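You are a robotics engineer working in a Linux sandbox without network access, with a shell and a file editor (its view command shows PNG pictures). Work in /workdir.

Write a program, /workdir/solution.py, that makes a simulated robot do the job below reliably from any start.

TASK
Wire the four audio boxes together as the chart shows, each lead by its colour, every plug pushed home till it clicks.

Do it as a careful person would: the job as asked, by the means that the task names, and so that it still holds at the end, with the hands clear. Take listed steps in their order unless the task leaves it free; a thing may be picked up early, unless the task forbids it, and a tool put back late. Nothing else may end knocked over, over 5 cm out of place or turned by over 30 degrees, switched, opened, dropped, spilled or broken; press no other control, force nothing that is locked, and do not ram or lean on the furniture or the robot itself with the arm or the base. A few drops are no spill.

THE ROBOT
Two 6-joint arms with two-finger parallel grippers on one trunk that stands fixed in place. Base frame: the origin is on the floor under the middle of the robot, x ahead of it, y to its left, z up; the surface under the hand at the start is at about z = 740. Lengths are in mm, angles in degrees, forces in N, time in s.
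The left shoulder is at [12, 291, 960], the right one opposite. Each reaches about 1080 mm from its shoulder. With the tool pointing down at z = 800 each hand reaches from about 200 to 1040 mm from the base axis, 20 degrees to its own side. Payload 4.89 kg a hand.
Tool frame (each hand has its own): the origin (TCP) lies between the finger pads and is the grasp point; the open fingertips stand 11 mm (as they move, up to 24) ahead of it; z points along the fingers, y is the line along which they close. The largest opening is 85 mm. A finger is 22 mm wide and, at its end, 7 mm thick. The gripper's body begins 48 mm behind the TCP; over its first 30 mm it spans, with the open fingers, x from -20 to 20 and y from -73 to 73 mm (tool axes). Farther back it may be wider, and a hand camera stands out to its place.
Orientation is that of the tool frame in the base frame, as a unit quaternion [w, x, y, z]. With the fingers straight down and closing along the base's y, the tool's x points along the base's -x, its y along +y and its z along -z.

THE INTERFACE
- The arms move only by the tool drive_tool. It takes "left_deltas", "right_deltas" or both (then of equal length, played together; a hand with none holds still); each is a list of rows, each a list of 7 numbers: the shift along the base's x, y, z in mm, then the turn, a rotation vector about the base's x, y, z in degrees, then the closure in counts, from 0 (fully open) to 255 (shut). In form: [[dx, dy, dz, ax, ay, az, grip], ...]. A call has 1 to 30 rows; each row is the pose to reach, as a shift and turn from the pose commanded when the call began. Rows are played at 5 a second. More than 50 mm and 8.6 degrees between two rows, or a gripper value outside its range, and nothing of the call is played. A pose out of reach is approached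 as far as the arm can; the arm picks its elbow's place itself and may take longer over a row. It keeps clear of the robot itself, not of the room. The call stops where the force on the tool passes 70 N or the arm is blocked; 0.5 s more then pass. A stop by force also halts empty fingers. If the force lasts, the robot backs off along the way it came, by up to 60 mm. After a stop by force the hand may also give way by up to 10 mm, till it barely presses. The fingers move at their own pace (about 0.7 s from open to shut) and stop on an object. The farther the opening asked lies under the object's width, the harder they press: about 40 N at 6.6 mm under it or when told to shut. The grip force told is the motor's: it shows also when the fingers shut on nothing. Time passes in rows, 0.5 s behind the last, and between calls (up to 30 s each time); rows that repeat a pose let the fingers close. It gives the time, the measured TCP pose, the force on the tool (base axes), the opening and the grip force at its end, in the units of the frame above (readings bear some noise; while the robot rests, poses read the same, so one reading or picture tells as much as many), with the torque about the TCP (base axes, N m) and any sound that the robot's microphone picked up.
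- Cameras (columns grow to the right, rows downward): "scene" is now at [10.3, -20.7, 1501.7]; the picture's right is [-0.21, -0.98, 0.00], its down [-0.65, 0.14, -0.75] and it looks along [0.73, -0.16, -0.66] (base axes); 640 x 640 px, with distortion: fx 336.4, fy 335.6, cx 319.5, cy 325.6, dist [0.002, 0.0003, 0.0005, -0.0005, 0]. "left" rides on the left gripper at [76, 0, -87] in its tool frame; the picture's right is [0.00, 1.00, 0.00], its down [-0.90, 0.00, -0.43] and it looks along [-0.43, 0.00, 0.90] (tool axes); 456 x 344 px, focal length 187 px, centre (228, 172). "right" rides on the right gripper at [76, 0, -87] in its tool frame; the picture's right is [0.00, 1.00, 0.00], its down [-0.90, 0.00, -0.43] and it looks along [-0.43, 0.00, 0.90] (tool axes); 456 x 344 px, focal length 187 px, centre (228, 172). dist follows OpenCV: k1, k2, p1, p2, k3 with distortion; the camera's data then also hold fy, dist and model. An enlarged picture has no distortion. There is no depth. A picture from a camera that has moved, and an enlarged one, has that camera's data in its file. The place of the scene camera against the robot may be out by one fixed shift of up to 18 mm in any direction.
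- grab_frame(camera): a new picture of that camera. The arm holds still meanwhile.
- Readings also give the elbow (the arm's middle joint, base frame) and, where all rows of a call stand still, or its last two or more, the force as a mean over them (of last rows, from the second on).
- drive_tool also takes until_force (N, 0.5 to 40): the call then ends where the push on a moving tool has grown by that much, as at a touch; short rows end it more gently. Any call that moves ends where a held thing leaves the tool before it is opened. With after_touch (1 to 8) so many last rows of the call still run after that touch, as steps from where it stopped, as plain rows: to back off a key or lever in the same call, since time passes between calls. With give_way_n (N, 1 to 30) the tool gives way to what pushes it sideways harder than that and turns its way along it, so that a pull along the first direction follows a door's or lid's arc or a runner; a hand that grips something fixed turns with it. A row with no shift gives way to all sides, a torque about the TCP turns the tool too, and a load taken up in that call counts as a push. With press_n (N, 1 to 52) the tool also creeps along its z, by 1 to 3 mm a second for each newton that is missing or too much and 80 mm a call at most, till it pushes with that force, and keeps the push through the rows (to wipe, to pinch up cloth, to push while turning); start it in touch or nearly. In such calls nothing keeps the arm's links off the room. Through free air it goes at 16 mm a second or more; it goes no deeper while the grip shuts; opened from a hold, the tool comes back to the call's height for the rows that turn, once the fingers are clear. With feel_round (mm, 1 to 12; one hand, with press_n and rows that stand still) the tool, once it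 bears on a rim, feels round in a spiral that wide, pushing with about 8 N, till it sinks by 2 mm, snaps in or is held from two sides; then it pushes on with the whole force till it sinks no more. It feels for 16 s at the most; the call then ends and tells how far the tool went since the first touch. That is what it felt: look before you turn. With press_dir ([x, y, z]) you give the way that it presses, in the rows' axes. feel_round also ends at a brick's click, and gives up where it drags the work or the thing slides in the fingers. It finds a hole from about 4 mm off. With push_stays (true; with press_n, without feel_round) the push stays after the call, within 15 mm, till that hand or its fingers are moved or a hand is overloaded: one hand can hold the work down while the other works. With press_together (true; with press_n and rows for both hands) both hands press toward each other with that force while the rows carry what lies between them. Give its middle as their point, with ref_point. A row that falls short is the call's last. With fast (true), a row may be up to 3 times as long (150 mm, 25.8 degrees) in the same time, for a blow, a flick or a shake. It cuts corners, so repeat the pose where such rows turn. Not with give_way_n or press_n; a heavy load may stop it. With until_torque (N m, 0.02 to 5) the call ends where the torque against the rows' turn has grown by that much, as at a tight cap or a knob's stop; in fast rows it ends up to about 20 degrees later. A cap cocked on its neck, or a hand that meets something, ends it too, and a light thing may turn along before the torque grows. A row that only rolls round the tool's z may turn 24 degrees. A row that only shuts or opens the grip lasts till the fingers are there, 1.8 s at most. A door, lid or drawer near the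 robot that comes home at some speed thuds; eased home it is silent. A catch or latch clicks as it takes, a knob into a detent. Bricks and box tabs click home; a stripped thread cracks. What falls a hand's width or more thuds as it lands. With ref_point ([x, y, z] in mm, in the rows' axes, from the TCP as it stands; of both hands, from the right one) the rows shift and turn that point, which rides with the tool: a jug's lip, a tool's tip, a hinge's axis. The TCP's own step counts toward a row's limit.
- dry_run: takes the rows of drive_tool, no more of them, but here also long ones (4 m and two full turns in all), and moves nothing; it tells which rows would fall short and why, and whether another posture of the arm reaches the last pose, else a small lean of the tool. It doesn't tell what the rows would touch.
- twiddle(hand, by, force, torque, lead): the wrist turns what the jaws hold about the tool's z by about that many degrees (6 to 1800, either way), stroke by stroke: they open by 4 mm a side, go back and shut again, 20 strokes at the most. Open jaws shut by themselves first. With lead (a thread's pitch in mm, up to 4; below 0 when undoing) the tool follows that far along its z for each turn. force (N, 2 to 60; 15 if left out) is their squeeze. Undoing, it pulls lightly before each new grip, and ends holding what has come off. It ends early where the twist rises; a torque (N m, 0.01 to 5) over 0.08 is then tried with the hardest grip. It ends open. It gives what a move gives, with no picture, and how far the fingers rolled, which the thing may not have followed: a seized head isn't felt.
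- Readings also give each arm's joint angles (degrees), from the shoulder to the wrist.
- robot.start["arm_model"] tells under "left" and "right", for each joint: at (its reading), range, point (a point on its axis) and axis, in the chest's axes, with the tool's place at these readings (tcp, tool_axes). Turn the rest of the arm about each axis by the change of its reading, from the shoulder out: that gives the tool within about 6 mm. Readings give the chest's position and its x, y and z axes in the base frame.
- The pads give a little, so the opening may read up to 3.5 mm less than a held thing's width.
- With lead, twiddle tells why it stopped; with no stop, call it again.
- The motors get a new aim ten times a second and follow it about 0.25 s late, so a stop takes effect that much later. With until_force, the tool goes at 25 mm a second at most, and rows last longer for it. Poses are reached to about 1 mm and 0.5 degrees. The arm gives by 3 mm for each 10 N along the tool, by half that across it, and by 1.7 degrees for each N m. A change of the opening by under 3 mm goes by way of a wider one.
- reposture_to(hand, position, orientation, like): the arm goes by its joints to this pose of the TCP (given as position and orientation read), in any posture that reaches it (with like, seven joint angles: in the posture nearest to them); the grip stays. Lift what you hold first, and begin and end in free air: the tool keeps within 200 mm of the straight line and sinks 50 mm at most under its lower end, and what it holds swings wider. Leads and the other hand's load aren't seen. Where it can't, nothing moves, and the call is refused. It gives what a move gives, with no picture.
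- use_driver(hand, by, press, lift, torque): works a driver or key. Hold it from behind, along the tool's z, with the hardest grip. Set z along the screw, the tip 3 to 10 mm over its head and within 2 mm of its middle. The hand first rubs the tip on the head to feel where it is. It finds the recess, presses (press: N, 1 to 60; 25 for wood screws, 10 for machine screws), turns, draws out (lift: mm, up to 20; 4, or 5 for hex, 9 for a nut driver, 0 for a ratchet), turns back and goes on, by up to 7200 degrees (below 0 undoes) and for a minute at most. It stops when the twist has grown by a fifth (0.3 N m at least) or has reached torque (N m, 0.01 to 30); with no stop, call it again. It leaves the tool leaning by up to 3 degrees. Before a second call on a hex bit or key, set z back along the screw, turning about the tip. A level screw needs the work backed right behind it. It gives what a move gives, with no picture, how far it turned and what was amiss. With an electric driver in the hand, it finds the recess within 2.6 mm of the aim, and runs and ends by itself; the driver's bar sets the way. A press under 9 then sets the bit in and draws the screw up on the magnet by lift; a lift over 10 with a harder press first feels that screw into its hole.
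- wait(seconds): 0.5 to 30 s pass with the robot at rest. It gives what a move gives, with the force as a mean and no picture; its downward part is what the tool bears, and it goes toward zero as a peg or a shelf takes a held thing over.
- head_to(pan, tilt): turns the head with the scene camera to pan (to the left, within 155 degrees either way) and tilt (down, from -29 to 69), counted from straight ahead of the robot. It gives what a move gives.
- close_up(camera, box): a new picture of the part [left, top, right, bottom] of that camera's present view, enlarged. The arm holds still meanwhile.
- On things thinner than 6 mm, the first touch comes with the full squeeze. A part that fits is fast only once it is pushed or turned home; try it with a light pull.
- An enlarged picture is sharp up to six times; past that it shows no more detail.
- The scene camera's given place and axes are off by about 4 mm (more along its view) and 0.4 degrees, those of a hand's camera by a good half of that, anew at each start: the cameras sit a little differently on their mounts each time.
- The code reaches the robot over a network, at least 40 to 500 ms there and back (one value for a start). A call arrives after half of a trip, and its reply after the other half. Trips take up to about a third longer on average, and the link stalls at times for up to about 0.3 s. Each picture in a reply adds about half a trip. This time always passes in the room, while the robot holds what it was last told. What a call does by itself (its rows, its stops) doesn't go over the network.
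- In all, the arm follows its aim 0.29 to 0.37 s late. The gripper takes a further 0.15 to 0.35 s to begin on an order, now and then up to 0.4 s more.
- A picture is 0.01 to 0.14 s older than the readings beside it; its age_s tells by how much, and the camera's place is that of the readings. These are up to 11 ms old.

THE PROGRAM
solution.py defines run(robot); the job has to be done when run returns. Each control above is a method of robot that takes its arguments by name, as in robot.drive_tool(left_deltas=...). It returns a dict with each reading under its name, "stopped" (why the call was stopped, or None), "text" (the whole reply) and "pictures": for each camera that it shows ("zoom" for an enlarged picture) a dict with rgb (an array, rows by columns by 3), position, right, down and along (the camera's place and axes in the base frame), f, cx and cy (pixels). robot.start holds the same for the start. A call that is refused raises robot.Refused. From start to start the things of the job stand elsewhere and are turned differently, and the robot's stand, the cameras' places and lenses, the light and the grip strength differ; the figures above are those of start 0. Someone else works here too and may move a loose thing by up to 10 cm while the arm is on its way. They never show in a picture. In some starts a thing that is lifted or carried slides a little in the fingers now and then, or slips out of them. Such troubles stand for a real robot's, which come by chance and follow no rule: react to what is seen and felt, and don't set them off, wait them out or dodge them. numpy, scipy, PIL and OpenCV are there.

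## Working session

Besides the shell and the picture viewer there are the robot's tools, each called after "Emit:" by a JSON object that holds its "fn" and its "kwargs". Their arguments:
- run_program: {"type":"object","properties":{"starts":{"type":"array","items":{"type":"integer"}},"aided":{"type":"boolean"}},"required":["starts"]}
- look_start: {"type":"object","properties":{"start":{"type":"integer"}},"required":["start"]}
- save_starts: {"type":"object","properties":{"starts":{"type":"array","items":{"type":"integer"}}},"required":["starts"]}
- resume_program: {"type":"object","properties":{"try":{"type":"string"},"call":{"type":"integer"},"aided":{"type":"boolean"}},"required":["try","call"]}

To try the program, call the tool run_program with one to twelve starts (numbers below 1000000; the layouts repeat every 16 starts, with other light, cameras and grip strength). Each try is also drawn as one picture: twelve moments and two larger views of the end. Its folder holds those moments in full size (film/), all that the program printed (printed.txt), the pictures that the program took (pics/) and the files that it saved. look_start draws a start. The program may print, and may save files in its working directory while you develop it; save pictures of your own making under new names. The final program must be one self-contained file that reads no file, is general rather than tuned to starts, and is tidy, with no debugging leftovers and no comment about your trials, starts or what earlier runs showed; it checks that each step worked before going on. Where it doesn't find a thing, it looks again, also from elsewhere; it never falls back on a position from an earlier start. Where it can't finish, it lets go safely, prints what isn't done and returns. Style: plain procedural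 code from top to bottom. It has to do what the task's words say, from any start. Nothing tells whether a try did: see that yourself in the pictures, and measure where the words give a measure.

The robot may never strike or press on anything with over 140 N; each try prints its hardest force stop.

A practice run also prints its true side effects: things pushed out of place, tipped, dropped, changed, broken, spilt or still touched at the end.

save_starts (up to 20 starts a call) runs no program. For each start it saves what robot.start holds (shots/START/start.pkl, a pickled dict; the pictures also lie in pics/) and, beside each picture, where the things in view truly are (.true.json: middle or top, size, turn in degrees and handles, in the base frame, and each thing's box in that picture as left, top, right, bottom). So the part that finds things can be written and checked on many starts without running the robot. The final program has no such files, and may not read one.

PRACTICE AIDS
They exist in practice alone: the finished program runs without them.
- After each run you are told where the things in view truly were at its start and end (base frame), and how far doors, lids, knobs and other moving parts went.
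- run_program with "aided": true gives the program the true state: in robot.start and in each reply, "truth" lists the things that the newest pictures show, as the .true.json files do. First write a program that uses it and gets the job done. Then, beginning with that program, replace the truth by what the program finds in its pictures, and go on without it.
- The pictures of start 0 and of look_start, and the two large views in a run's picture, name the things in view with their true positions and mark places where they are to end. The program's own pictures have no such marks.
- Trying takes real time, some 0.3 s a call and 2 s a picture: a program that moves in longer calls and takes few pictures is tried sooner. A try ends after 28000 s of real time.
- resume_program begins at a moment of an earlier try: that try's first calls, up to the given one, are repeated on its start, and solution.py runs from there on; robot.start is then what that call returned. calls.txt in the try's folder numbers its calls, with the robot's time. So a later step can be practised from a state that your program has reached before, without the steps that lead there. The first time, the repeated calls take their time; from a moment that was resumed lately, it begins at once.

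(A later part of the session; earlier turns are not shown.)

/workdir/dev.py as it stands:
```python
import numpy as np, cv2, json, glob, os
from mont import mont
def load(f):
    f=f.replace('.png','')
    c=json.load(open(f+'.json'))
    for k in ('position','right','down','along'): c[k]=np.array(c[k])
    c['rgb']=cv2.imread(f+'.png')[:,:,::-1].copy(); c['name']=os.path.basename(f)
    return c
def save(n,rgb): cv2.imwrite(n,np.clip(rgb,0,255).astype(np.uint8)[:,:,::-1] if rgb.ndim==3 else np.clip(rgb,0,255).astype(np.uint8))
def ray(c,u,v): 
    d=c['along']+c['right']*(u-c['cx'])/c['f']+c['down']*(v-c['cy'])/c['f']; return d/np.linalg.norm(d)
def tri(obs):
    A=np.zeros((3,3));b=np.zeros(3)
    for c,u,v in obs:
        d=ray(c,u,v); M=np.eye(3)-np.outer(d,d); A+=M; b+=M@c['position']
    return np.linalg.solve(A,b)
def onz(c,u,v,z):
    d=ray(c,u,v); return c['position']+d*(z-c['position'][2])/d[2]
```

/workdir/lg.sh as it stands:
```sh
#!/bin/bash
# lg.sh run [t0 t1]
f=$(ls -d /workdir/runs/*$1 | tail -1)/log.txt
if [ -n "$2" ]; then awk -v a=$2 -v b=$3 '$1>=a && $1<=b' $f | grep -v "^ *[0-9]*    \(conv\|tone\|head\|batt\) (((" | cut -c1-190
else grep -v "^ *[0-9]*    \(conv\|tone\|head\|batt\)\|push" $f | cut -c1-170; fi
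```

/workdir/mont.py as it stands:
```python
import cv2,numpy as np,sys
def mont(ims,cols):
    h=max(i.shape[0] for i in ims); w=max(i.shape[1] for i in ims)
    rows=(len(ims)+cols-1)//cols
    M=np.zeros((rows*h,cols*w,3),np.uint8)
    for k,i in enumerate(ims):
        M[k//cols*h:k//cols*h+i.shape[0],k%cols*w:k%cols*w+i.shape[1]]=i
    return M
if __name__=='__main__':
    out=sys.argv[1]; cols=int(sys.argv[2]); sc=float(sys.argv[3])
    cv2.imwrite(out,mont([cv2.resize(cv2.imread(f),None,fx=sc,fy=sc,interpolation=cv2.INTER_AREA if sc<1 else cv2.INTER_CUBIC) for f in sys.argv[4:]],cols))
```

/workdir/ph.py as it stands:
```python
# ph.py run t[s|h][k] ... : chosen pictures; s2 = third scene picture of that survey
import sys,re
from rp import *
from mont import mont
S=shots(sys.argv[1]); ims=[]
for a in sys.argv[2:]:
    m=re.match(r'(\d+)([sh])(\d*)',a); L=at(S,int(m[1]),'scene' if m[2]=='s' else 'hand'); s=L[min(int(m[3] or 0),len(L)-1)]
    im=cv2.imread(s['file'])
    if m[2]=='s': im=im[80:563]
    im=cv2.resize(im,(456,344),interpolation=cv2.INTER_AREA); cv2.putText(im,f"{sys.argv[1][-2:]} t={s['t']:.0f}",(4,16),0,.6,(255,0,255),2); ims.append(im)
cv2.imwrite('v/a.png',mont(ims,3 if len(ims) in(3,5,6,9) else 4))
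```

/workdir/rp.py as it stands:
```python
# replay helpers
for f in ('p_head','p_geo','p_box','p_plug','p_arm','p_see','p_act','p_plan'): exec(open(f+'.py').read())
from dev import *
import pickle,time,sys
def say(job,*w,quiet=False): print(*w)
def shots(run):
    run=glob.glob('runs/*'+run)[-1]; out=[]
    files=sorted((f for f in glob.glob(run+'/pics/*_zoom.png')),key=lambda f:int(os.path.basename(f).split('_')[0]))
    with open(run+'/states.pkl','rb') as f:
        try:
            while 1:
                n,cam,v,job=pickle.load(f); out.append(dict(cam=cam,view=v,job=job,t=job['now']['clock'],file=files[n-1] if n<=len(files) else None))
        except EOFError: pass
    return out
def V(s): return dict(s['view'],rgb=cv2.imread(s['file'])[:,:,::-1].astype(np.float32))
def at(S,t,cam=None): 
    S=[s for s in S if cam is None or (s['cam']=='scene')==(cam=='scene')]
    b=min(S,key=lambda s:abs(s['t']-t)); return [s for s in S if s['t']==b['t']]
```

View /workdir/v/b.png

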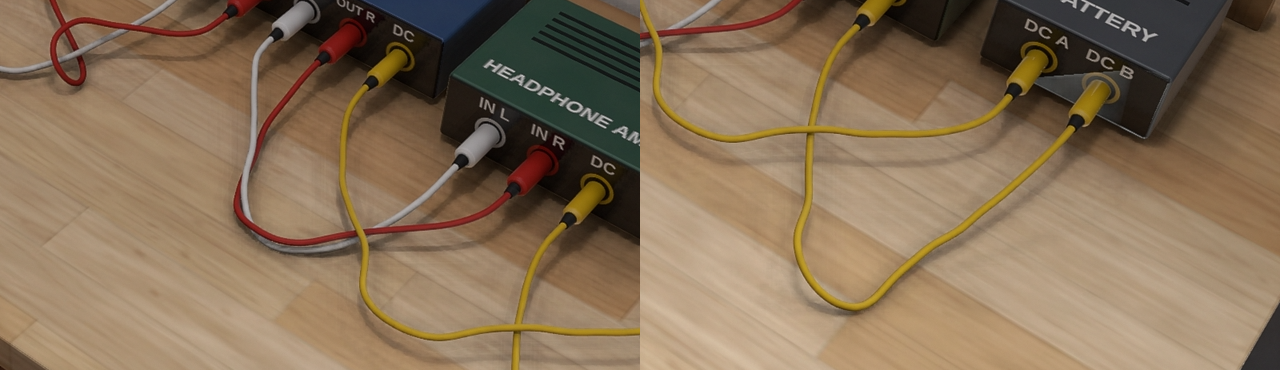

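View /workdir/v/a.png

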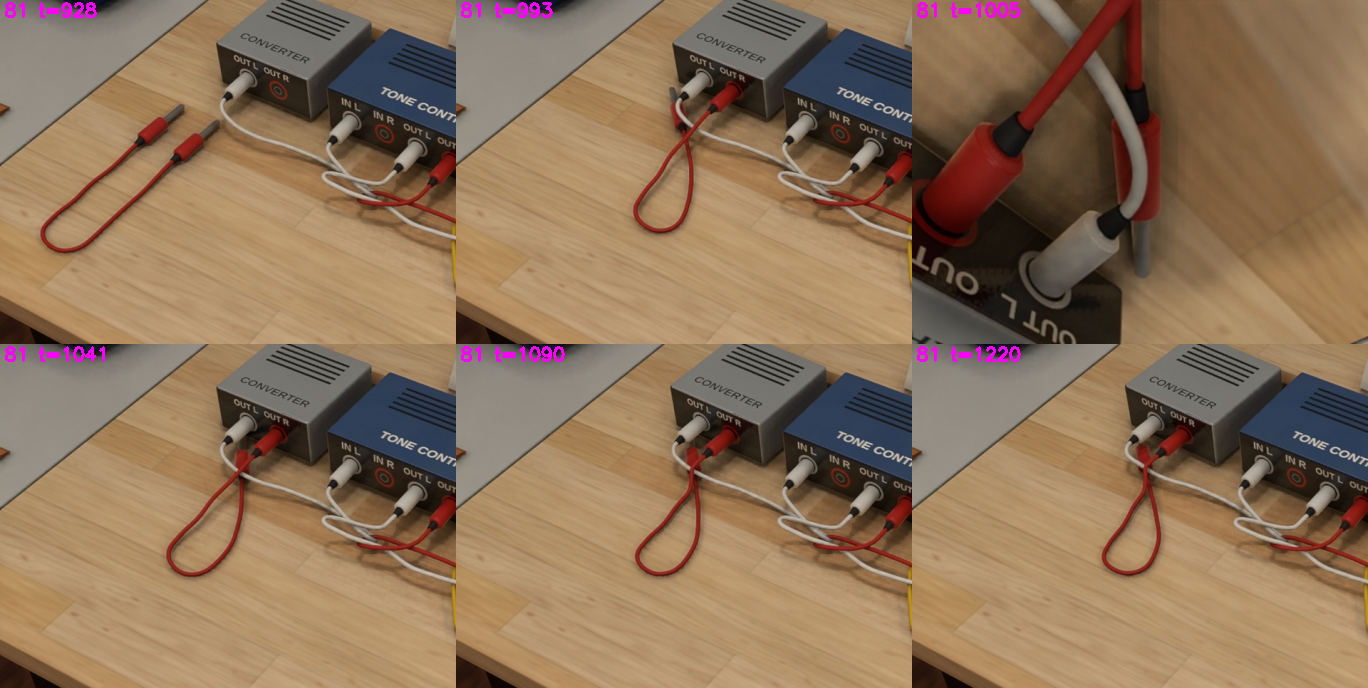

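```bash
cd /workdir && ./lg.sh 020_start80 | awk '$1>50' | grep -v "survey\|  soft\|  box\|  held\|  in \|calview" | cut -c1-130 | head -130
```

```text
  67 cal left [ 0.18 -0.02 -0.15 -0.6   2.22 -0.86] 766.55 {'head': ([ 700.2, -310.3,  -45. ]), 'tone': ([ 834.4, -175.7,  -44.9])
  73 order [5, 0, 3, 1, 2, 4] 2.1
  73 yellow s,d,yaw 324 88 -21 -> ('headphone amp', 2) ['right', 22, 0, 453, 7]
  87   look [ 1.  -1.3 -0.5] z 5.5 dyaw -2 tilt 2 sc 2.05 fit 1.0
  96   grip [ 0.  0. 22.  0.] short 0.4 w 11.2
 116   home True [ 0.8 -0.2  0.5] 10
 131   ends [ 3. 26. 30.] [ 6. 69. 73.]
 131 yellow s,d,yaw 365 102 -41 -> ('battery', 1) ['right', 22, 0, 373, 7]
 141   look [-0.3 -1.1  0. ] z 6.0 dyaw 1 tilt 2 sc 2.0 fit 0.96
 150   grip [ 0.7  0.  22.   0. ] short -2.3 w 11.4
 168   home True [-0.1 -0.1 -0.4] 8
 182 order [3, 0, 1, 2, 4] 1.7
 182 red s,d,yaw 65 70 -3 -> ('headphone amp', 1) ['right', 22, 0, 602, 7]
 195   look [ 0.3 -0.5 -2.1] z 4.9 dyaw -2 tilt 3 sc 2.05 fit 0.92
 204   grip [ 0.  0. 24.  0.] short 2.1 w 12.6
 229   home True [-0.  -0.1 -0.5] 11
 244   ends [30. 30.  2.] [73. 73.  3.]
 244 red s,d,yaw 34 69 43 -> ('tone control', 3) ['right', 22, 0, 627, 7]
 255   look [-1.9  0.4 -0.5] z 6.5 dyaw 0 tilt 2 sc 2.05 fit 0.98
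 264   grip [ 0.  0. 24.  0.] short -0.2 w 13.2
 285   home True [0.2 0.1 0.6] 12
 301 order [1, 0, 2, 4] 2.7
 301 red s,d,yaw -120 124 5 -> ('tone control', 1) ['right', 22, 0, 757, 7]
 312   look [ 0.7  0.5 -2.1] z 4.9 dyaw -1 tilt 2 sc 2.05 fit 0.8
 321   grip [ 0.  0. 24.  0.] short 1.0 w 12.9
 344   home True [-1.2 -0.2 -0.6] 7
 359 red s,d,yaw -162 116 55 -> ('converter', 1) ['left', 35, 0, 758, 8]
 369   look [-2.3  1.3 -1.2] z 5.8 dyaw -1 tilt 2 sc 2.05 fit 0.9
 378   grip [ 0.  0. 24.  0.] short -0.4 w 12.6
 399   home True [-0.7 -0.2 -0.4] 9
 415 order [4, 0, 2] 4.0
 415 yellow s,d,yaw 217 168 -5 -> ('battery', 0) ['right', 22, 0, 427, 7]
 426   look [-0.4  0.4 -0.3] z 5.7 dyaw 0 tilt 0 sc 2.04 fit 0.82
 435   grip [ 0.  0. 22.  0.] short 1.0 w 11.2
 456   home True [-1.  -0.3 -0.8] 7
 470 yellow s,d,yaw 167 152 5 -> ('tone control', 4) ['right', 22, 0, 593, 7]
 478   look [-0.7  0.3 -0.5] z 5.5 dyaw 1 tilt 1 sc 1.96 fit 0.96
 478   blocked False [49.1  2.  18.4  1.5] 78.3
 494   draw relief 0 101 27 to 205 149 short -0.9 w 7.2
 508 yellow s,d,yaw 198 147 13 -> ('tone control', 4) ['right', 22, 0, 593, 7]
 517   look [-0.1 -0.3 -1. ] z 5.0 dyaw 1 tilt 1 sc 2.02 fit 1.0
 517   blocked False [44.1  2.  18.4  1.5] 69.9
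 528    stop: row 7 (right hand): the force on the tool changed by as much as was asked; the  {'until_force': 5}
 528    touch [0.  0.2 1.7]
 534   draw pin 0 53 29 to 209 111 short 1.7 w 5.8
 548 yellow s,d,yaw 205 108 15 -> ('tone control', 4) ['right', 22, 0, 593, 7]
 556   look [-2.9  1.2  0.7] z 6.7 dyaw 0 tilt 0 sc 1.99 fit 1.0
 565   grip [12.1  2.  18.4  1.5] short 0.1 w 11.1
 588   home True [ 1.1  0.6 -0.9] 8
 603 order [0, 2] 4.3
 603 white s,d,yaw -38 69 -7 -> ('tone control', 0) ['right', 22, 0, 729, 7]
 613   look [ 0.9  1.  -0.9] z 6.1 dyaw -3 tilt 3 sc 1.02 fit 0.82
 613   blocked False [496.2   0.   24.    0. ] 9.0
 623    stop: row 7 (right hand): the force on the tool changed by as much as was asked; the  {'until_force': 5}
 623    touch [-2.2  0.3  2.6]
 629   draw cord 0 155 63 to -2 76 short 2.8 w 0.0
 644 order [0, 2] 5.9
 644 white s,d,yaw -39 70 -5 -> ('tone control', 0) ['right', 22, 0, 729, 7]
 656   look [0.3 0.5 0.1] z 7.1 dyaw -2 tilt 2 sc 1.36 fit 0.8
 656   blocked False [501.7   0.   24.    0. ] 8.6
 668    stop: row 7 (right hand): the force on the tool changed by as much as was asked; the  {'until_force': 5}
 668    touch [0.3 0.2 2.5]
 673   draw cord 0 161 63 to -1 74 short 2.5 w 0.0
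 688 order [0, 2] 4.3
 688 white s,d,yaw -16 71 -1 -> ('tone control', 0) ['right', 22, 0, 729, 7]
 698   look [ 0.3 -0.  -0.1] z 6.9 dyaw -2 tilt 3 sc 2.05 fit 1.0
 707   grip [ 0.  0. 24.  0.] short 1.5 w 12.5
 729   home True [ 0.  -0.3 -0.8] 14
 745   ends [ 2. 30. 22.] [33. 57. 53.]
 745 white s,d,yaw -95 47 1 -> ('converter', 0) ['left', 35, 0, 769, -5]
 758   look [-0.1 -0.  -0.3] z 6.7 dyaw -6 tilt 1 sc 2.02 fit 1.0
 767   grip [ 2.6 -3.  20.4  0. ] short -1.2 w 12.9
 790   home True [-1.1  0.4  1. ] 8
 806 order [2] 3.8
 806 white s,d,yaw 158 76 37 -> ('headphone amp', 0) ['right', 22, 0, 517, 7]
 815   look [1.3 0.6 0. ] z 7.0 dyaw -1 tilt -2 sc 1.99 fit 0.84
 824   grip [ 4.5  2.  20.4  1.5] short -0.7 w 13.4
 844   home True [-1.8  0.  -0.2] 9
 859   doubtful {('headphone amp', 0)}
 859 white s,d,yaw 78 88 31 -> ('tone control', 2) ['right', 22, 0, 661, 7]
 869   look [-2.8  1.1  0.3] z 7.3 dyaw -1 tilt 3 sc 1.42 fit 0.74
 869   blocked False [291.6  -5.   20.4   0. ] 31.6
 881    stop: row 7 (right hand): the force on the tool changed by as much as was asked; the  {'until_force': 5}
 881    touch [ 0.9 -1.4  1. ]
 887   draw cord 0 335 51 to 112 72 short 0.8 w 2.4
 901   doubtful {('headphone amp', 0)}
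 901 white s,d,yaw 100 85 35 -> ('tone control', 2) ['right', 22, 0, 661, 7]
 910   look [-0.3  1.5 -0.2] z 6.8 dyaw -1 tilt 5 sc 1.8 fit 0.66
 910   blocked False [129.3   0.   24.    0. ] 32.1
 922    stop: row 7 (right hand): the force on the tool changed by as much as was asked; the  {'until_force': 5}
 922    touch [-0.5 -0.4  2.7]
 928   draw cord 0 154 98 to 137 84 short 2.8 w 0.1
 942   doubtful {('headphone amp', 0)}
 985 white s,d,yaw -341 34 -165 -> ('tone control', 2) None
1010   draw pin 0 717 33 to -239 61 short -0.3 w 0.1
1025   doubtful {('headphone amp', 0)}
1069 white s,d,yaw -342 29 -165 -> ('tone control', 2) None
1095   draw pin 0 792 33 to -240 56 short -1.1 w 0.2
1110   doubtful {('headphone amp', 0)}
1155 white s,d,yaw -341 37 -165 -> ('tone control', 2) None
1182   draw pin 0 757 33 to -240 64 short 0.4 w 0.0
1196   doubtful {('headphone amp', 0)}
1240 white s,d,yaw -341 26 -163 -> ('tone control', 2) None
1268   draw pin 0 825 33 to -239 49 short 1.5 w 0.0
1282   doubtful {('headphone amp', 0)}
1328 white s,d,yaw -342 31 -165 -> ('tone control', 2) None
1356   draw pin 0 854 33 to -240 58 short -0.5 w 0.1
1370   doubtful {('headphone amp', 0)}
1415 white s,d,yaw -341 28 -165 -> ('tone control', 2) None
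1443   draw pin 0 889 33 to -240 55 short -1.3 w 0.0
1457   doubtful {('headphone amp', 0)}
1502 white s,d,yaw -341 32 -165 -> ('tone control', 2) None
1531   draw pin 0 894 33 to -240 59 short -0.1 w 0.0
1545   doubtful {('headphone amp', 0)}
1589 white s,d,yaw -341 30 -165 -> ('tone control', 2) None
1621   draw pin 24 923 33 to -240 57 short 0.2 w 0.1
1636   doubtful {('headphone amp', 0)}
1680 white s,d,yaw -341 41 -165 -> ('tone control', 2) None
1708   draw pin 0 876 33 to -240 68 short -0.1 w 0.0
1723   doubtful {('headphone amp', 0)}
1766 white s,d,yaw -341 35 -165 -> ('tone control', 2) None
1797   draw pin 24 901 33 to -240 62 short 0.7 w 0.1
1812   doubtful {('headphone amp', 0)}
1857 white s,d,yaw -341 31 -163 -> ('tone control', 2) None
1889   draw pin 24 866 33 to -239 55 short 1.4 w 0.2
1903   doubtful {('headphone amp', 0)}
1948 white s,d,yaw -341 45 -163 -> ('tone control', 2) None
1976   draw pin 0 870 33 to -239 68 short 1.2 w 0.1
1990 troubles [0, 2, 0, 0, 14, 0, 0, 0, 2, 0, 0, 0]
```

```bash
cd /workdir && python ph.py 020_start80 806s2 859s2 869h 901s2 910h 942s2 985s2 1900s2; grep -c "RESUME = None" solution.py
```

```text
1
```

View /workdir/v/a.png

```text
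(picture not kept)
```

```bash
cd /workdir && cat p_geo.py p_plug.py rp.py
```

```text
# ---------------------------------------------------------------- geometry and pictures

def unit(v):
    return np.asarray(v, float) / np.linalg.norm(v)


def heading(yaw):
    """The level unit vector at this angle (degrees) from the base's x."""
    return np.array([np.cos(np.radians(yaw)), np.sin(np.radians(yaw)), 0.0])


def yaw_of(v):
    return float(np.degrees(np.arctan2(v[1], v[0])))


def wrap(angle):
    return (angle + 180.0) % 360.0 - 180.0


def turn(axis, degrees):
    return Rotation.from_rotvec(unit(axis) * np.radians(degrees)).as_matrix()


def tool_axes(yaw, pitch, roll=0.0):
    """Tool axes with the fingers down, leaning ahead along yaw by pitch, rolled about that heading."""
    return turn(UP, yaw) @ turn([1, 0, 0], roll) @ turn([0, 1, 0], -pitch) @ np.diag([-1.0, 1.0, -1.0])


def as_view(picture):
    """A picture with its camera: place p and axes R (columns: right, down, along)."""
    axes = np.column_stack([picture["right"], picture["down"], picture["along"]])
    return {"rgb": np.asarray(picture["rgb"], np.float32), "p": np.array(picture["position"], float),
            "R": Rotation.from_matrix(axes).as_matrix(), "f": picture["f"], "fy": picture.get("fy", picture["f"]),
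            "cx": picture["cx"], "cy": picture["cy"], "dist": picture.get("dist")}


def project(view, points):
    q = (np.asarray(points, float) - view["p"]) @ view["R"]
    depth = np.maximum(q[..., 2], 1.0)
    x, y = q[..., 0] / depth, q[..., 1] / depth
    if view["dist"] is not None:
        k1, k2, p1, p2, k3 = view["dist"]
        r2 = np.minimum(x * x + y * y, 4.0)
        gain = 1 + r2 * (k1 + r2 * (k2 + r2 * k3))
        x, y = x * gain + 2 * p1 * x * y + p2 * (r2 + 2 * x * x), y * gain + p1 * (r2 + 2 * y * y) + 2 * p2 * x * y
    return np.stack([view["cx"] + view["f"] * x, view["cy"] + view["fy"] * y], -1)


def in_view(view, points, margin=0.0):
    uv = project(view, points)
    rows, columns = view["rgb"].shape[:2]
    return (uv[..., 0] > margin) & (uv[..., 0] < columns - margin) & (uv[..., 1] > margin) & (uv[..., 1] < rows - margin)


def sample(view, points, image=None):
    """The picture's values (or those of an image made from it) where these points show."""
    uv = (project(view, points) - 0.5).astype(np.float32)
    image = view["rgb"] if image is None else image
    count = uv[..., 0].size
    flat = np.zeros((-(-count // 1000) * 1000, 2), np.float32)
    flat[:count] = uv.reshape(-1, 2)
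    values = cv2.remap(image, flat.reshape(-1, 1000, 2), None, cv2.INTER_LINEAR, borderMode=cv2.BORDER_CONSTANT)
    return values.reshape(len(flat), -1)[:count].reshape(uv.shape[:-1] + image.shape[2:])


# ---------------------------------------------------------------- plugs and cords

def ramp(value, low, high):
    return np.clip((value - low) / (high - low), 0.0, 1.0)


def paint_layers(view):
    """Soft masks of the picture, judged against the wood nearby: white, red, yellow, black, and any grey."""
    if "layers" not in view:
        logs = np.log(cv2.GaussianBlur(view["rgb"], (0, 0), 0.6) + 4)
        warm, gold = logs[..., 0] - logs[..., 1] - view["cast"][0], logs[..., 1] - logs[..., 2] - view["cast"][1]
        bright = logs[..., 1] > max(np.log(50), np.percentile(logs[..., 1], 85) - 0.6)
        wooden = (bright & (warm + gold > 0.14) & (warm < 0.4) & (gold < 0.6)).astype(np.float32)
        weight = cv2.blur(wooden, (71, 71)) + 0.02

        def nearby(image):
            usual = np.median(image[wooden > 0] if wooden.any() else image)
            return (cv2.blur(np.float32(image * wooden), (71, 71)) + 0.02 * usual) / weight

        level = logs[..., 1] - nearby(logs[..., 1])
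        tint = (warm + gold) / np.clip(nearby(warm + gold), 0.18, 0.4)
        grey = ramp(tint, 0.6, 0.35) * ramp(warm + gold, -0.4, -0.25)
        view["layers"] = np.dstack([
            grey * ramp(level, -0.45, -0.2),
            ramp(warm - 0.5 * np.maximum(gold - 0.2, 0), 0.4, 0.7) * ramp(level + warm, -1.0, -0.7),
            ramp(gold - nearby(gold), 0.25, 0.5) * ramp(warm, 0.5, 0.35) * ramp(level, -0.9, -0.6),
            ramp(level + np.maximum(warm, 0), -0.6, -1.0),
            grey]).astype(np.float32)
    return view["layers"]


def paints_at(view, points):
    return sample(view, points, paint_layers(view))


def merged(views, corner, yaw, size):
    """Joins pictures from one eye into a picture of the table as from above, the later ones over the earlier.
    It begins at a corner, has the heading yaw upward and spans size (mm)."""
    eye, scale = views[0]["p"], 1.5
    axes = np.column_stack([heading(yaw - 90), -heading(yaw), -UP])
    offset = (corner - eye) @ axes
    right, down = np.meshgrid(*[(np.arange(int(side * scale)) + 0.5) / scale for side in size])
    points = corner + right[..., None] * axes[:, 0] + down[..., None] * axes[:, 1]
    layers = np.zeros(right.shape + (5,), np.float32)
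    for view in views:
        seen = in_view(view, points, 2)
        layers[seen] = paints_at(view, points[seen])
    return {"rgb": layers, "layers": layers, "p": eye, "R": axes, "f": scale * offset[2], "fy": scale * offset[2],
            "cx": -scale * offset[0], "cy": -scale * offset[1], "dist": None}


def without(view, plug, cord):
    """The view with one plug and its cord wiped out, so that only other things are left."""
    own, radius = COLOURS.index(plug["colour"]), PLUGS[plug["colour"]]["radius"]
    layers = paint_layers(view).copy()
    side = unit(np.cross(UP, plug["axis"]))
    angles = np.radians(np.arange(0, 360, 15))[:, None]
    ring = np.cos(angles) * side + np.sin(angles) * np.cross(plug["axis"], side)
    tip = BODY_FRONT + PLUGS[plug["colour"]]["pin"]
    for ends, width, wiped in (((BODY_RIM - 3.5, BODY_FRONT + 1), radius + 1.3, [own, 3]),
                               ((PLUG_TAIL - 2, BODY_RIM), 5.2, [own, 3]), ((BODY_FRONT, tip + 2), 4.6, [0, 3])):
        points = np.vstack([plug["at"] + end * plug["axis"] + width * ring for end in ends])
        mask = np.zeros(layers.shape[:2], np.uint8)
        cv2.fillConvexPoly(mask, cv2.convexHull(project(view, points).astype(np.int32)), 1)
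        layers[..., wiped] *= 1 - mask[..., None]
    thickness = int(7.5 * view["f"] / ((cord[0] - view["p"]) @ view["R"][:, 2]))
    mask = cv2.polylines(np.zeros_like(mask), [project(view, cord).astype(np.int32)], False, 1, thickness)
    layers[..., [own, 3]] *= 1 - mask[..., None]
    return dict(view, layers=layers)


def plug_scores(view, colour, middles, yaws):
    """How well a level plug fits the pictures for each middle and heading (about 2 at best)."""
    radius, own = PLUGS[colour]["radius"], COLOURS.index(colour)
    sight = unit(view["p"] - middles.mean(0))
    axes = np.array([heading(yaw) for yaw in yaws])
    sides = np.cross(axes, sight)
    sides /= np.linalg.norm(sides, axis=1)[:, None]
    fronts = np.cross(sides, axes)

    def mean(along, across, lift):
        spots = np.array([(a, b) for a in along for b in across])
        offsets = spots[:, 0, None] * axes[:, None] + spots[:, 1, None] * sides[:, None] + lift * fronts[:, None]
        return paints_at(view, middles[:, None, None] + offsets).mean(2)

    body = mean((-11, -6, 0, 6, 11), (2 - radius, 0, radius - 2), 2.0)[..., own]
    flanks = mean((-9, 0, 9), (-radius - 3, radius + 3), 0.0)[..., own]
    relief = mean((-18, -20, -21.5), (-1, 1), 2.0)[..., 3]
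    cord = mean((-27, -30), (0,), 0.0)[..., own]
    pin = mean((21, 23), (-1, 1), 1.0)
    shoulders = mean((21, 24), (-radius, radius), 0.0)[..., own]
    metal = pin[..., 4] - (0 if colour == "white" else pin[..., own])
    return body * (1.0 + 0.7 * relief + 0.15 * cord + 0.2 * metal) - 0.4 * flanks - 0.3 * shoulders


def best_plug(view, colour, near, reach, yaws):
    """The plug that fits best within reach of a place: its colour, middle, axis and score."""
    for step, span in ((2.0, reach), (0.7, 2.1)):
        dx, dy = np.meshgrid(*[np.arange(-span, span + 0.01, step)] * 2)
        middles = near + np.column_stack([dx.ravel(), dy.ravel(), np.zeros(dx.size)])
        scores = plug_scores(view, colour, middles, yaws)
        i, j = np.unravel_index(scores.argmax(), scores.shape)
        near, yaws, yaw = middles[i], yaws[j] + np.arange(-8, 8.1, 2), yaws[j]
    return {"colour": colour, "at": near, "axis": heading(yaw), "score": float(scores.max())}


def find_plugs(view, grid, allowed, table):
    """The plugs that lie on a millimetre grid of table points."""
    disc = cv2.getStructuringElement(cv2.MORPH_ELLIPSE, (11, 11)).astype(np.float32)
    paints = paints_at(view, grid * [1, 1, 0] + (table + 6.5) * UP)
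    on_wood = cv2.blur(paints.max(2), (51, 51)) < 0.72
    plugs = []
    for own, colour in enumerate(COLOURS):
        points = grid * [1, 1, 0] + (table + PLUGS[colour]["radius"]) * UP
        solid = cv2.filter2D(np.ascontiguousarray(paints[..., own]), -1, disc / disc.sum())
        sparse = cv2.blur(solid, (51, 51)) < 0.45
        solid = np.where(allowed & sparse & on_wood & (solid > 0.7), cv2.GaussianBlur(solid, (0, 0), 4), 0)
        for _ in range(20):
            spot = np.unravel_index(solid.argmax(), solid.shape)
            if solid[spot] == 0:
                break
            plug = best_plug(view, colour, points[spot], 10, np.arange(0, 360, 10.0))
            cv2.circle(solid, spot[::-1], 9, 0, -1)
            if plug["score"] > 1.25:
                plugs.append(plug)
                offsets = points - plug["at"]
                solid[(np.abs(offsets @ plug["axis"]) < 18) & (np.abs(offsets @ np.cross(UP, plug["axis"])) < 9)] = 0
    return plugs


def cord_costs(view, start, ends, table):
    """Follows the cord from one plug; for each of the other plugs, how badly it fits as the far end."""
    colour, step = start["colour"], 4.0
    own, length = COLOURS.index(colour), PLUGS[colour]["cord"]
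    eye = view["p"]

    def flat_tail(plug):
        line = plug["at"] + np.outer([PLUG_TAIL, PLUG_TAIL - 10], plug["axis"])
        line = eye + (line - eye) * ((table + 4 - eye[2]) / (line[:, 2] - eye[2]))[:, None]
        return line[0], np.radians(yaw_of(line[1] - line[0]))

    place, angle = flat_tail(start)
    places, angles, costs = place[None], np.array([angle]), np.zeros(1)
    tails = [flat_tail(plug) for plug in ends]
    best = np.full(len(ends), 99.0)
    bends = np.radians([-27, -17, -9, -4, 0, 4, 9, 17, 27])
    for count in range(1, int((length + 50) / step)):
        angles = (angles[:, None] + bends).ravel()
        moves = step * np.column_stack([np.cos(angles), np.sin(angles), np.zeros(len(angles))])
        places = np.repeat(places, len(bends), 0) + moves
        paints = paints_at(view, places[:, None] - moves[:, None] * np.array([0, 0.5])[:, None]).mean(1)
        missing = np.clip(1 - 1.4 * paints[:, own] - 0.6 * np.delete(paints[:, :3], own, 1).max(1), 0, 1)
        costs = (costs[:, None] + 2.0 * bends ** 2).ravel() + missing
        order = np.argsort(costs)
        cells = np.round(np.column_stack([places[order, :2] / 2, np.degrees(angles[order]) % 360 / 12]))
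        keep = order[np.sort(np.unique(cells @ [1e6, 1e2, 1], return_index=True)[1])[:500]]
        places, angles, costs = places[keep], angles[keep], costs[keep]
        for k, (tail, way) in enumerate(tails):
            miss = np.linalg.norm(places - tail, axis=1) / 4 + 3 * (1 + np.cos(angles - way))
            best[k] = min(best[k], (costs + miss).min() + max(abs(count * step - length) - 25, 0) / 4)
    return best


def outline_circles(colour):
    """A plug's outline as seen from behind, as circles round its axis. For each: its place along the axis,
    its radius, the outline's normal there (degrees from the axis in the picture) and the layer inside."""
    radius, own = PLUGS[colour]["radius"], COLOURS.index(colour)
    front = [(BODY_FRONT - 0.5, radius - 0.1, angle, own) for angle in (3, 9, 16, 24, 33, 43, 54)]
    flank = [(along, radius, 88, own) for along in np.linspace(BODY_RIM, BODY_FRONT - 2, 7)]
    rear = [(BODY_RIM, radius, angle, own) for angle in (97, 104, 111, 118)]
    relief = [(RELIEF[0], RELIEF[1], angle, 3) for angle in (6, 20, 40, 65)]
    cone = [(RELIEF[0] + t * (RELIEF[2] - RELIEF[0]), RELIEF[1] + t * (RELIEF[3] - RELIEF[1]), 98, 3)
            for t in (0.4, 0.65, 0.9)]
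    half = np.array(front + flank + rear + relief + cone)
    return np.vstack([half, half * [1, 1, -1, 1]])


def outline_pixels(view, plug, circles, normals):
    """The outermost pixel of each circle along its normal."""
    side = unit(np.cross(UP, plug["axis"]))
    angles = np.radians(np.arange(0, 360, 3))[:, None]
    out = np.cos(angles) * side + np.sin(angles) * np.cross(plug["axis"], side)
    pixels = project(view, plug["at"] + circles[:, 0, None, None] * plug["axis"] + circles[:, 1, None, None] * out)
    return pixels[np.arange(len(circles)), (pixels * normals[:, None]).sum(2).argmax(1)]


def outline_edges(view, plug, circles, reach):
    """The picture's edges within reach (mm) of a plug's outline: pixels, outward normals, which were found."""
    ahead = np.diff(project(view, [plug["at"], plug["at"] + plug["axis"]]), axis=0)[0]
    angles = np.radians(yaw_of(ahead) + circles[:, 2])
    normals = np.column_stack([np.cos(angles), np.sin(angles)])
    pixels = outline_pixels(view, plug, circles, normals)
    scale = view["f"] / ((plug["at"] - view["p"]) @ view["R"][:, 2])
    depths = np.arange(-reach - 1.2, reach + 1.21, 0.05)
    lines = (pixels[:, None] + normals[:, None] * (depths * scale)[:, None] - 0.5).astype(np.float32)
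    shades = cv2.remap(cv2.GaussianBlur(view["rgb"], (0, 0), 0.7), lines, None, cv2.INTER_CUBIC)
    paint = cv2.remap(paint_layers(view), lines, None, cv2.INTER_LINEAR)
    paint = ndimage.uniform_filter1d(paint[np.arange(len(circles)), :, circles[:, 3].astype(int)], 15, axis=1)
    slope = np.linalg.norm(shades[:, 28:-20] - shades[:, 20:-28], axis=2)
    slope = ndimage.gaussian_filter1d(slope, 1.5, axis=1)
    strength = slope * (0.15 + paint[:, 8:-40]) * (1.3 - paint[:, 40:-8])
    strength[slope < ndimage.maximum_filter1d(slope, 7, axis=1)] = 0
    strength[:, [0, -1]] = 0
    found = pixels + normals * (depths[24:-24][strength.argmax(1)] * scale)[:, None]
    return found, normals, (strength.max(1) > 5) / scale


def fit_plug(view, guess, trust, held=False):
    """Fits a plug's outline to a picture. trust: the guess's spread ahead, sideways, up (mm) and in
    heading and tilt (degrees). Gives the plug, with the share of its outline that agrees as "fit"."""
    side = unit(np.cross(UP, guess["axis"]))
    frame = np.array([guess["axis"], side, np.cross(guess["axis"], side)])
    circles = outline_circles(guess["colour"])
    if held:
        circles = circles[(np.abs(circles[:, 2]) < 80) | (circles[:, 3] == 3)]

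    def posed(x):
        return dict(guess, at=guess["at"] + x[:3] @ frame, axis=unit(np.r_[1, np.tan(np.radians(x[3:]))] @ frame))

    x = np.zeros(5)
    for reach in (3.0, 1.8, 1.0, 0.6):
        found, normals, to_mm = outline_edges(view, posed(x), circles, reach)

        def misfit(y):
            return ((outline_pixels(view, posed(y), circles, normals) - found) * normals).sum(1) * to_mm

        def weighed(y):
            errors = misfit(y) / (0.3 * reach)
            return np.r_[np.sign(errors) * np.sqrt(np.log1p(errors ** 2)), y / trust]

        x = least_squares(weighed, x, max_nfev=25).x
    return dict(posed(x), fit=float(((to_mm > 0) & (np.abs(misfit(x)) < 0.3)).mean()))


# replay helpers
for f in ('p_head','p_geo','p_box','p_plug','p_arm','p_see','p_act','p_plan'): exec(open(f+'.py').read())
from dev import *
import pickle,time,sys
def say(job,*w,quiet=False): print(*w)
def shots(run):
    run=glob.glob('runs/*'+run)[-1]; out=[]
    files=sorted((f for f in glob.glob(run+'/pics/*_zoom.png')),key=lambda f:int(os.path.basename(f).split('_')[0]))
    with open(run+'/states.pkl','rb') as f:
        try:
            while 1:
                n,cam,v,job=pickle.load(f); out.append(dict(cam=cam,view=v,job=job,t=job['now']['clock'],file=files[n-1] if n<=len(files) else None))
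        except EOFError: pass
    return out
def V(s): return dict(s['view'],rgb=cv2.imread(s['file'])[:,:,::-1].astype(np.float32))
def at(S,t,cam=None): 
    S=[s for s in S if cam is None or (s['cam']=='scene')==(cam=='scene')]
    b=min(S,key=lambda s:abs(s['t']-t)); return [s for s in S if s['t']==b['t']]
```

```bash
cd /workdir && cat > t15.py <<'E'
# draws: planned vs actual, and what came next
import re,glob,sys
for run in sorted(glob.glob('runs/'+sys.argv[1]+'_*')):
    L=[l.rstrip() for l in open(run+'/log.txt')]
    goes=[];cur=None
    for l in L:
        m=re.match(r'\s*(\d+) (\w+) s,d,yaw (-?\d+) (-?\d+) (-?\d+) -> \(\'(.*?)\', (\d)\) (.*)',l)
        if m: cur=dict(t=int(m[1]),c=m[2],s=int(m[3]),d=int(m[4]),y=int(m[5]),k=m[6][:4]+m[7],plan=m[8],ev=[]); goes.append(cur)
        elif cur and re.search(r'blocked|draw|grip \[|home|felt|pull \[',l): cur['ev'].append(l[5:].strip())
    for g,n in zip(goes,goes[1:]+[None]):
        dr=[e for e in g['ev'] if e.startswith('draw')]
        ok=any(e.startswith('home True') for e in g['ev'])
        if ok or g['plan']=='None' and abs(g['y'])>120: continue
        bl=[e for e in g['ev'] if e.startswith(('blocked','grip'))]
        b=re.sub(r'\s+',' ',bl[0])[:44] if bl else g['plan'][:4]
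        nx=n and n['c']==g['c'] and (f"({n['s']},{n['d']},{n['y']})"+(' OK' if any(e.startswith('home True') for e in n['ev']) else ''))
        print(run[-2:],g['t'],g['c'][0],g['k'],(g['s'],g['d'],g['y']),b,'|',dr[0][5:] if dr else '-','|',nx)
E
python t15.py 020
```

```text
80 470 y tone4 (167, 152, 5) blocked False [49.1 2. 18.4 1.5] 78.3 | relief 0 101 27 to 205 149 short -0.9 w 7.2 | (198,147,13)
80 508 y tone4 (198, 147, 13) blocked False [44.1 2. 18.4 1.5] 69.9 | pin 0 53 29 to 209 111 short 1.7 w 5.8 | (205,108,15) OK
80 603 w tone0 (-38, 69, -7) blocked False [496.2 0. 24. 0. ] 9.0 | cord 0 155 63 to -2 76 short 2.8 w 0.0 | (-39,70,-5)
80 644 w tone0 (-39, 70, -5) blocked False [501.7 0. 24. 0. ] 8.6 | cord 0 161 63 to -1 74 short 2.5 w 0.0 | (-16,71,-1) OK
80 859 w tone2 (78, 88, 31) blocked False [291.6 -5. 20.4 0. ] 31.6 | cord 0 335 51 to 112 72 short 0.8 w 2.4 | (100,85,35)
80 901 w tone2 (100, 85, 35) blocked False [129.3 0. 24. 0. ] 32.1 | cord 0 154 98 to 137 84 short 2.8 w 0.1 | (-341,34,-165)
81 147 w head0 (134, 128, -49) blocked False [33.7 2. 20.4 1.5] 91.1 | cord 0 117 51 to 78 141 short 1.0 w 2.6 | (86,151,-71) OK
81 458 r head1 (80, 114, -35) blocked False [20.8 -5. 20.4 1.5] 49.8 | cord 0 53 86 to 48 93 short -0.6 w 3.3 | (66,114,-59) OK
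81 642 y batt0 (176, 61, -17) blocked False [314.4 -5. 22. 0. ] 1.7 | cord 0 54 51 to 201 88 short 1.3 w 1.7 | (206,79,-31) OK
81 749 w tone0 (-26, 132, 83) grip [ 0. 0. 24. 0.] short 2.6 w 24.1 | - | (-27,93,85) OK
81 993 r tone1 (-195, 40, 47) blocked False [645. -5. 20.4 0. ] -6.3 | cord 0 157 75 to -182 77 short -0.1 w 2.7 | (-177,30,-151)
82 394 y tone4 (126, 160, -3) blocked False [197.5 -5. 18.4 1.5] 88.9 | relief 0 118 27 to 142 192 short -0.9 w 7.0 | (169,173,3)
82 433 y batt0 (169, 173, 3) blocked False [60.1 2. 18.4 0. ] 99.0 | cord 0 69 75 to 201 153 short 0.2 w 2.9 | (143,189,-5) OK
82 740 r tone1 (-185, 38, 37) blocked False [148.4 2. 20.4 1.5] -9.5 | cord 0 240 63 to -110 68 short 0.5 w 2.5 | (-75,44,-9)
82 790 r tone1 (-75, 44, -9) blocked False [294.8 -5. 24. 0. ] -5.3 | cord 0 123 63 to -113 56 short -0.7 w 3.0 | (-104,58,-15) OK
83 186 y head2 (339, 31, -17) blocked False [46.2 -5. 18.4 0. ] -2.8 | relief 0 12 26 to 329 68 short -0.6 w 7.3 | False
85 419 w conv0 (-39, 46, 11) blocked False [610.2 -5. 24. 0. ] -6.8 | cord 0 86 63 to -6 59 short -0.1 w 3.1 | (8,42,-19) OK
85 618 y batt0 (241, 40, 3) blocked False [160.9 -5. 18.4 1.5] -10.0 | relief 0 68 26 to 263 72 short 0.8 w 0.4 | (263,71,3) OK
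85 703 y tone4 (197, 40, 9) blocked False [214.9 -5. 18.4 1.5] -11.3 | relief 0 45 26 to 204 79 short -0.3 w 3.0 | (198,75,21) OK
87 393 r tone1 (-182, 43, 39) blocked False [229.5 -3. 20.4 1.5] -13.4 | cord 0 131 51 to -130 65 short 1.2 w 3.0 | (-107,34,3) OK
87 628 r tone3 (4, 91, 3) blocked False [51. -5. 20.4 1.5] 31.7 | relief 0 11 26 to -17 122 short 1.2 w 7.1 | (-20,118,9) OK
87 800 y tone4 (205, 48, 17) blocked False [244.1 -5. 18.4 1.5] -12.6 | cord 0 193 39 to 197 85 short 3.6 w 1.5 | (218,43,25)
87 843 y batt0 (218, 43, 25) blocked False [204.6 -5. 22. 0. ] -12.6 | cord 0 162 51 to 250 65 short 3.2 w 0.0 | (195,80,25) OK
87 949 y batt0 (241, 64, -33) blocked False [172.6 2. 18.4 1.5] -10.5 | cord 0 108 51 to 257 97 short -0.0 w 3.2 | (254,94,-47) OK
88 110 w head0 (140, 74, -42) blocked False [25.7 2. 20.4 1.5] 46.7 | pin 0 39 33 to 103 67 short -0.1 w 6.5 | (108,64,-34) OK
88 465 r head1 (63, 88, -2) blocked False [303.4 0. 20.4 1.5] 26.0 | pin 0 165 33 to 84 57 short -0.1 w 6.4 | (84,52,-8) OK
88 562 y batt0 (244, 120, -76) blocked False [42.5 0. 18.4 1.5] 46.5 | relief 0 17 26 to 189 133 short -0.2 w 7.0 | (196,138,-92) OK
88 767 r tone1 (-84, 91, -40) blocked False [355. 2. 24. 0.] 25.0 | cord 0 118 109 to -114 67 short 0.0 w 2.7 | (-94,94,-60)
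88 808 r tone1 (-94, 94, -60) blocked False [45.6 -5. 20.4 1.5] 34.8 | relief 0 30 27 to -126 113 short -0.2 w 7.3 | (-106,111,-64) OK
90 110 r head1 (47, 41, 21) blocked False [71.2 -5. 24. 0. ] -4.6 | relief 0 69 26 to 103 50 short -0.4 w 6.4 | (112,42,-5) OK
90 424 w head0 (127, 122, 7) blocked False [92.2 2. 20.4 1.5] 37.8 | cord 0 87 63 to 151 94 short -0.5 w 2.9 | False
90 462 y tone4 (176, 114, 11) blocked False [125.3 -5. 18.4 0. ] 27.3 | relief 0 9 27 to 179 150 short 1.4 w 0.1 | False
90 652 y batt0 (216, 109, -45) ['ri | - | (216,109,-45)
90 665 y batt0 (216, 109, -45) ['ri | - | (216,109,-43) OK
90 786 r tone1 (-229, 42, 9) None | relief 0 51 27 to -223 80 short 0.2 w 2.8 | (-245,56,33)
90 824 r tone1 (-245, 56, 33) None | cord 0 52 39 to -224 88 short 0.5 w 2.6 | (-242,79,45) OK
91 636 y batt0 (142, 28, 5) blocked False [303.4 -5. 18.4 1.5] -12.7 | cord 0 286 75 to 105 34 short 0.7 w 2.2 | (129,32,-15)
91 673 y batt0 (129, 32, -15) grip [ 1.4 0. 18.4 0. ] short -1.1 w 11.2 | - | (123,34,-9)
91 721 y batt0 (123, 34, -9) blocked True [ 0. 0. 22. 0.] 3.4 | relief 24 74 26 to 98 62 short 0.6 w 3.3 | (99,58,-9)
91 769 y batt0 (99, 58, -9) grip [ 0. 0. 22. 0.] short 0.0 w 11.8 | - | (101,60,-9)
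91 816 y batt0 (101, 60, -9) blocked True [ 0. 0. 22. 0.] 7.0 | pin 24 129 29 to 186 123 short -0.1 w 5.3 | (145,85,-35)
91 858 y batt0 (145, 85, -35) blocked False [74. -5. 18.4 1.5] 28.2 | relief 0 134 26 to 142 125 short 3.5 w 7.1 | (153,127,-61) OK
91 1006 r tone1 (-140, 62, 15) blocked False [305.9 -5. 20.4 1.5] -1.7 | cord 0 123 63 to -104 52 short 0.5 w 2.8 | (-119,56,35) OK
94 141 r head1 (91, 51, -16) blocked False [90.9 -5. 20.4 1.5] 24.6 | cord 0 16 39 to 63 80 short -0.9 w 3.3 | (90,50,-22)
94 187 r head1 (90, 50, -22) blocked False [50.6 -5. 20.4 1.5] 19.7 | relief 0 32 27 to 60 74 short 4.8 w 0.2 | (93,46,-20)
94 233 r head1 (93, 46, -20) blocked False [71.4 2. 20.4 1.5] 20.6 | cord 0 41 39 to 64 72 short -1.1 w 3.0 | (88,51,-24) OK
94 538 y batt0 (243, 73, -38) blocked False [21.8 0. 18.4 0. ] 21.7 | cord 0 20 39 to 192 95 short 0.4 w 3.3 | (193,95,-36) OK
94 1019 r tone1 (-193, 65, 18) blocked False [239.6 -5. 24. 0. ] 22.7 | cord 0 249 63 to -226 80 short 2.4 w 0.0 | (-244,53,62) OK
95 237 w head0 (77, 105, -91) blocked False [49.8 2. 20.4 1.5] 40.6 | pin 0 33 33 to 58 139 short 0.2 w 6.2 | (62,132,-111) OK
95 504 r tone1 (-141, 27, 17) blocked False [80.4 -5. 24. 0. ] -5.2 | relief 0 24 27 to -131 65 short 0.6 w 6.7 | (-73,39,-27)
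95 546 r tone1 (-73, 39, -27) blocked False [496.5 -5. 20.4 1.5] -9.1 | cord 0 94 63 to -110 58 short 0.5 w 2.3 | (-85,47,-35) OK
95 646 r tone3 (24, 53, -9) blocked False [353.2 2. 20.4 1.5] 0.1 | cord 0 140 39 to -28 74 short 4.5 w 2.8 | False
95 899 r tone3 (68, 71, 9) ['ri | - | (68,72,11)
95 952 r tone3 (68, 72, 11) blocked False [497.4 2. 20.4 1.5] 6.9 | relief 0 163 27 to 49 126 short 5.3 w 14.8 | (56,68,39)
95 981 r tone3 (56, 68, 39) blocked False [230.5 -5. 20.4 1.5] 0.9 | pin 0 203 33 to 40 123 short -0.1 w 6.4 | (52,104,65)
95 1024 r tone3 (52, 104, 65) blocked False [316.7 2. 20.4 1.5] 24.1 | pin 0 70 33 to 74 134 short 1.3 w 6.4 | (55,106,67)
95 1065 r tone3 (55, 106, 67) blocked False [184.7 2. 20.4 1.5] 24.8 | pin 0 105 33 to 59 142 short -0.6 w 6.2 | (54,107,67)
95 1106 r tone3 (54, 107, 67) blocked False [69.2 -5. 20.4 1.5] 29.0 | cord 0 100 111 to 17 112 short 0.6 w 2.8 | (37,106,69)
95 1149 r tone3 (37, 106, 69) blocked False [203.8 0. 20.4 1.5] 29.0 | relief 0 42 26 to 61 135 short -0.4 w 7.2 | (59,136,81) OK
```

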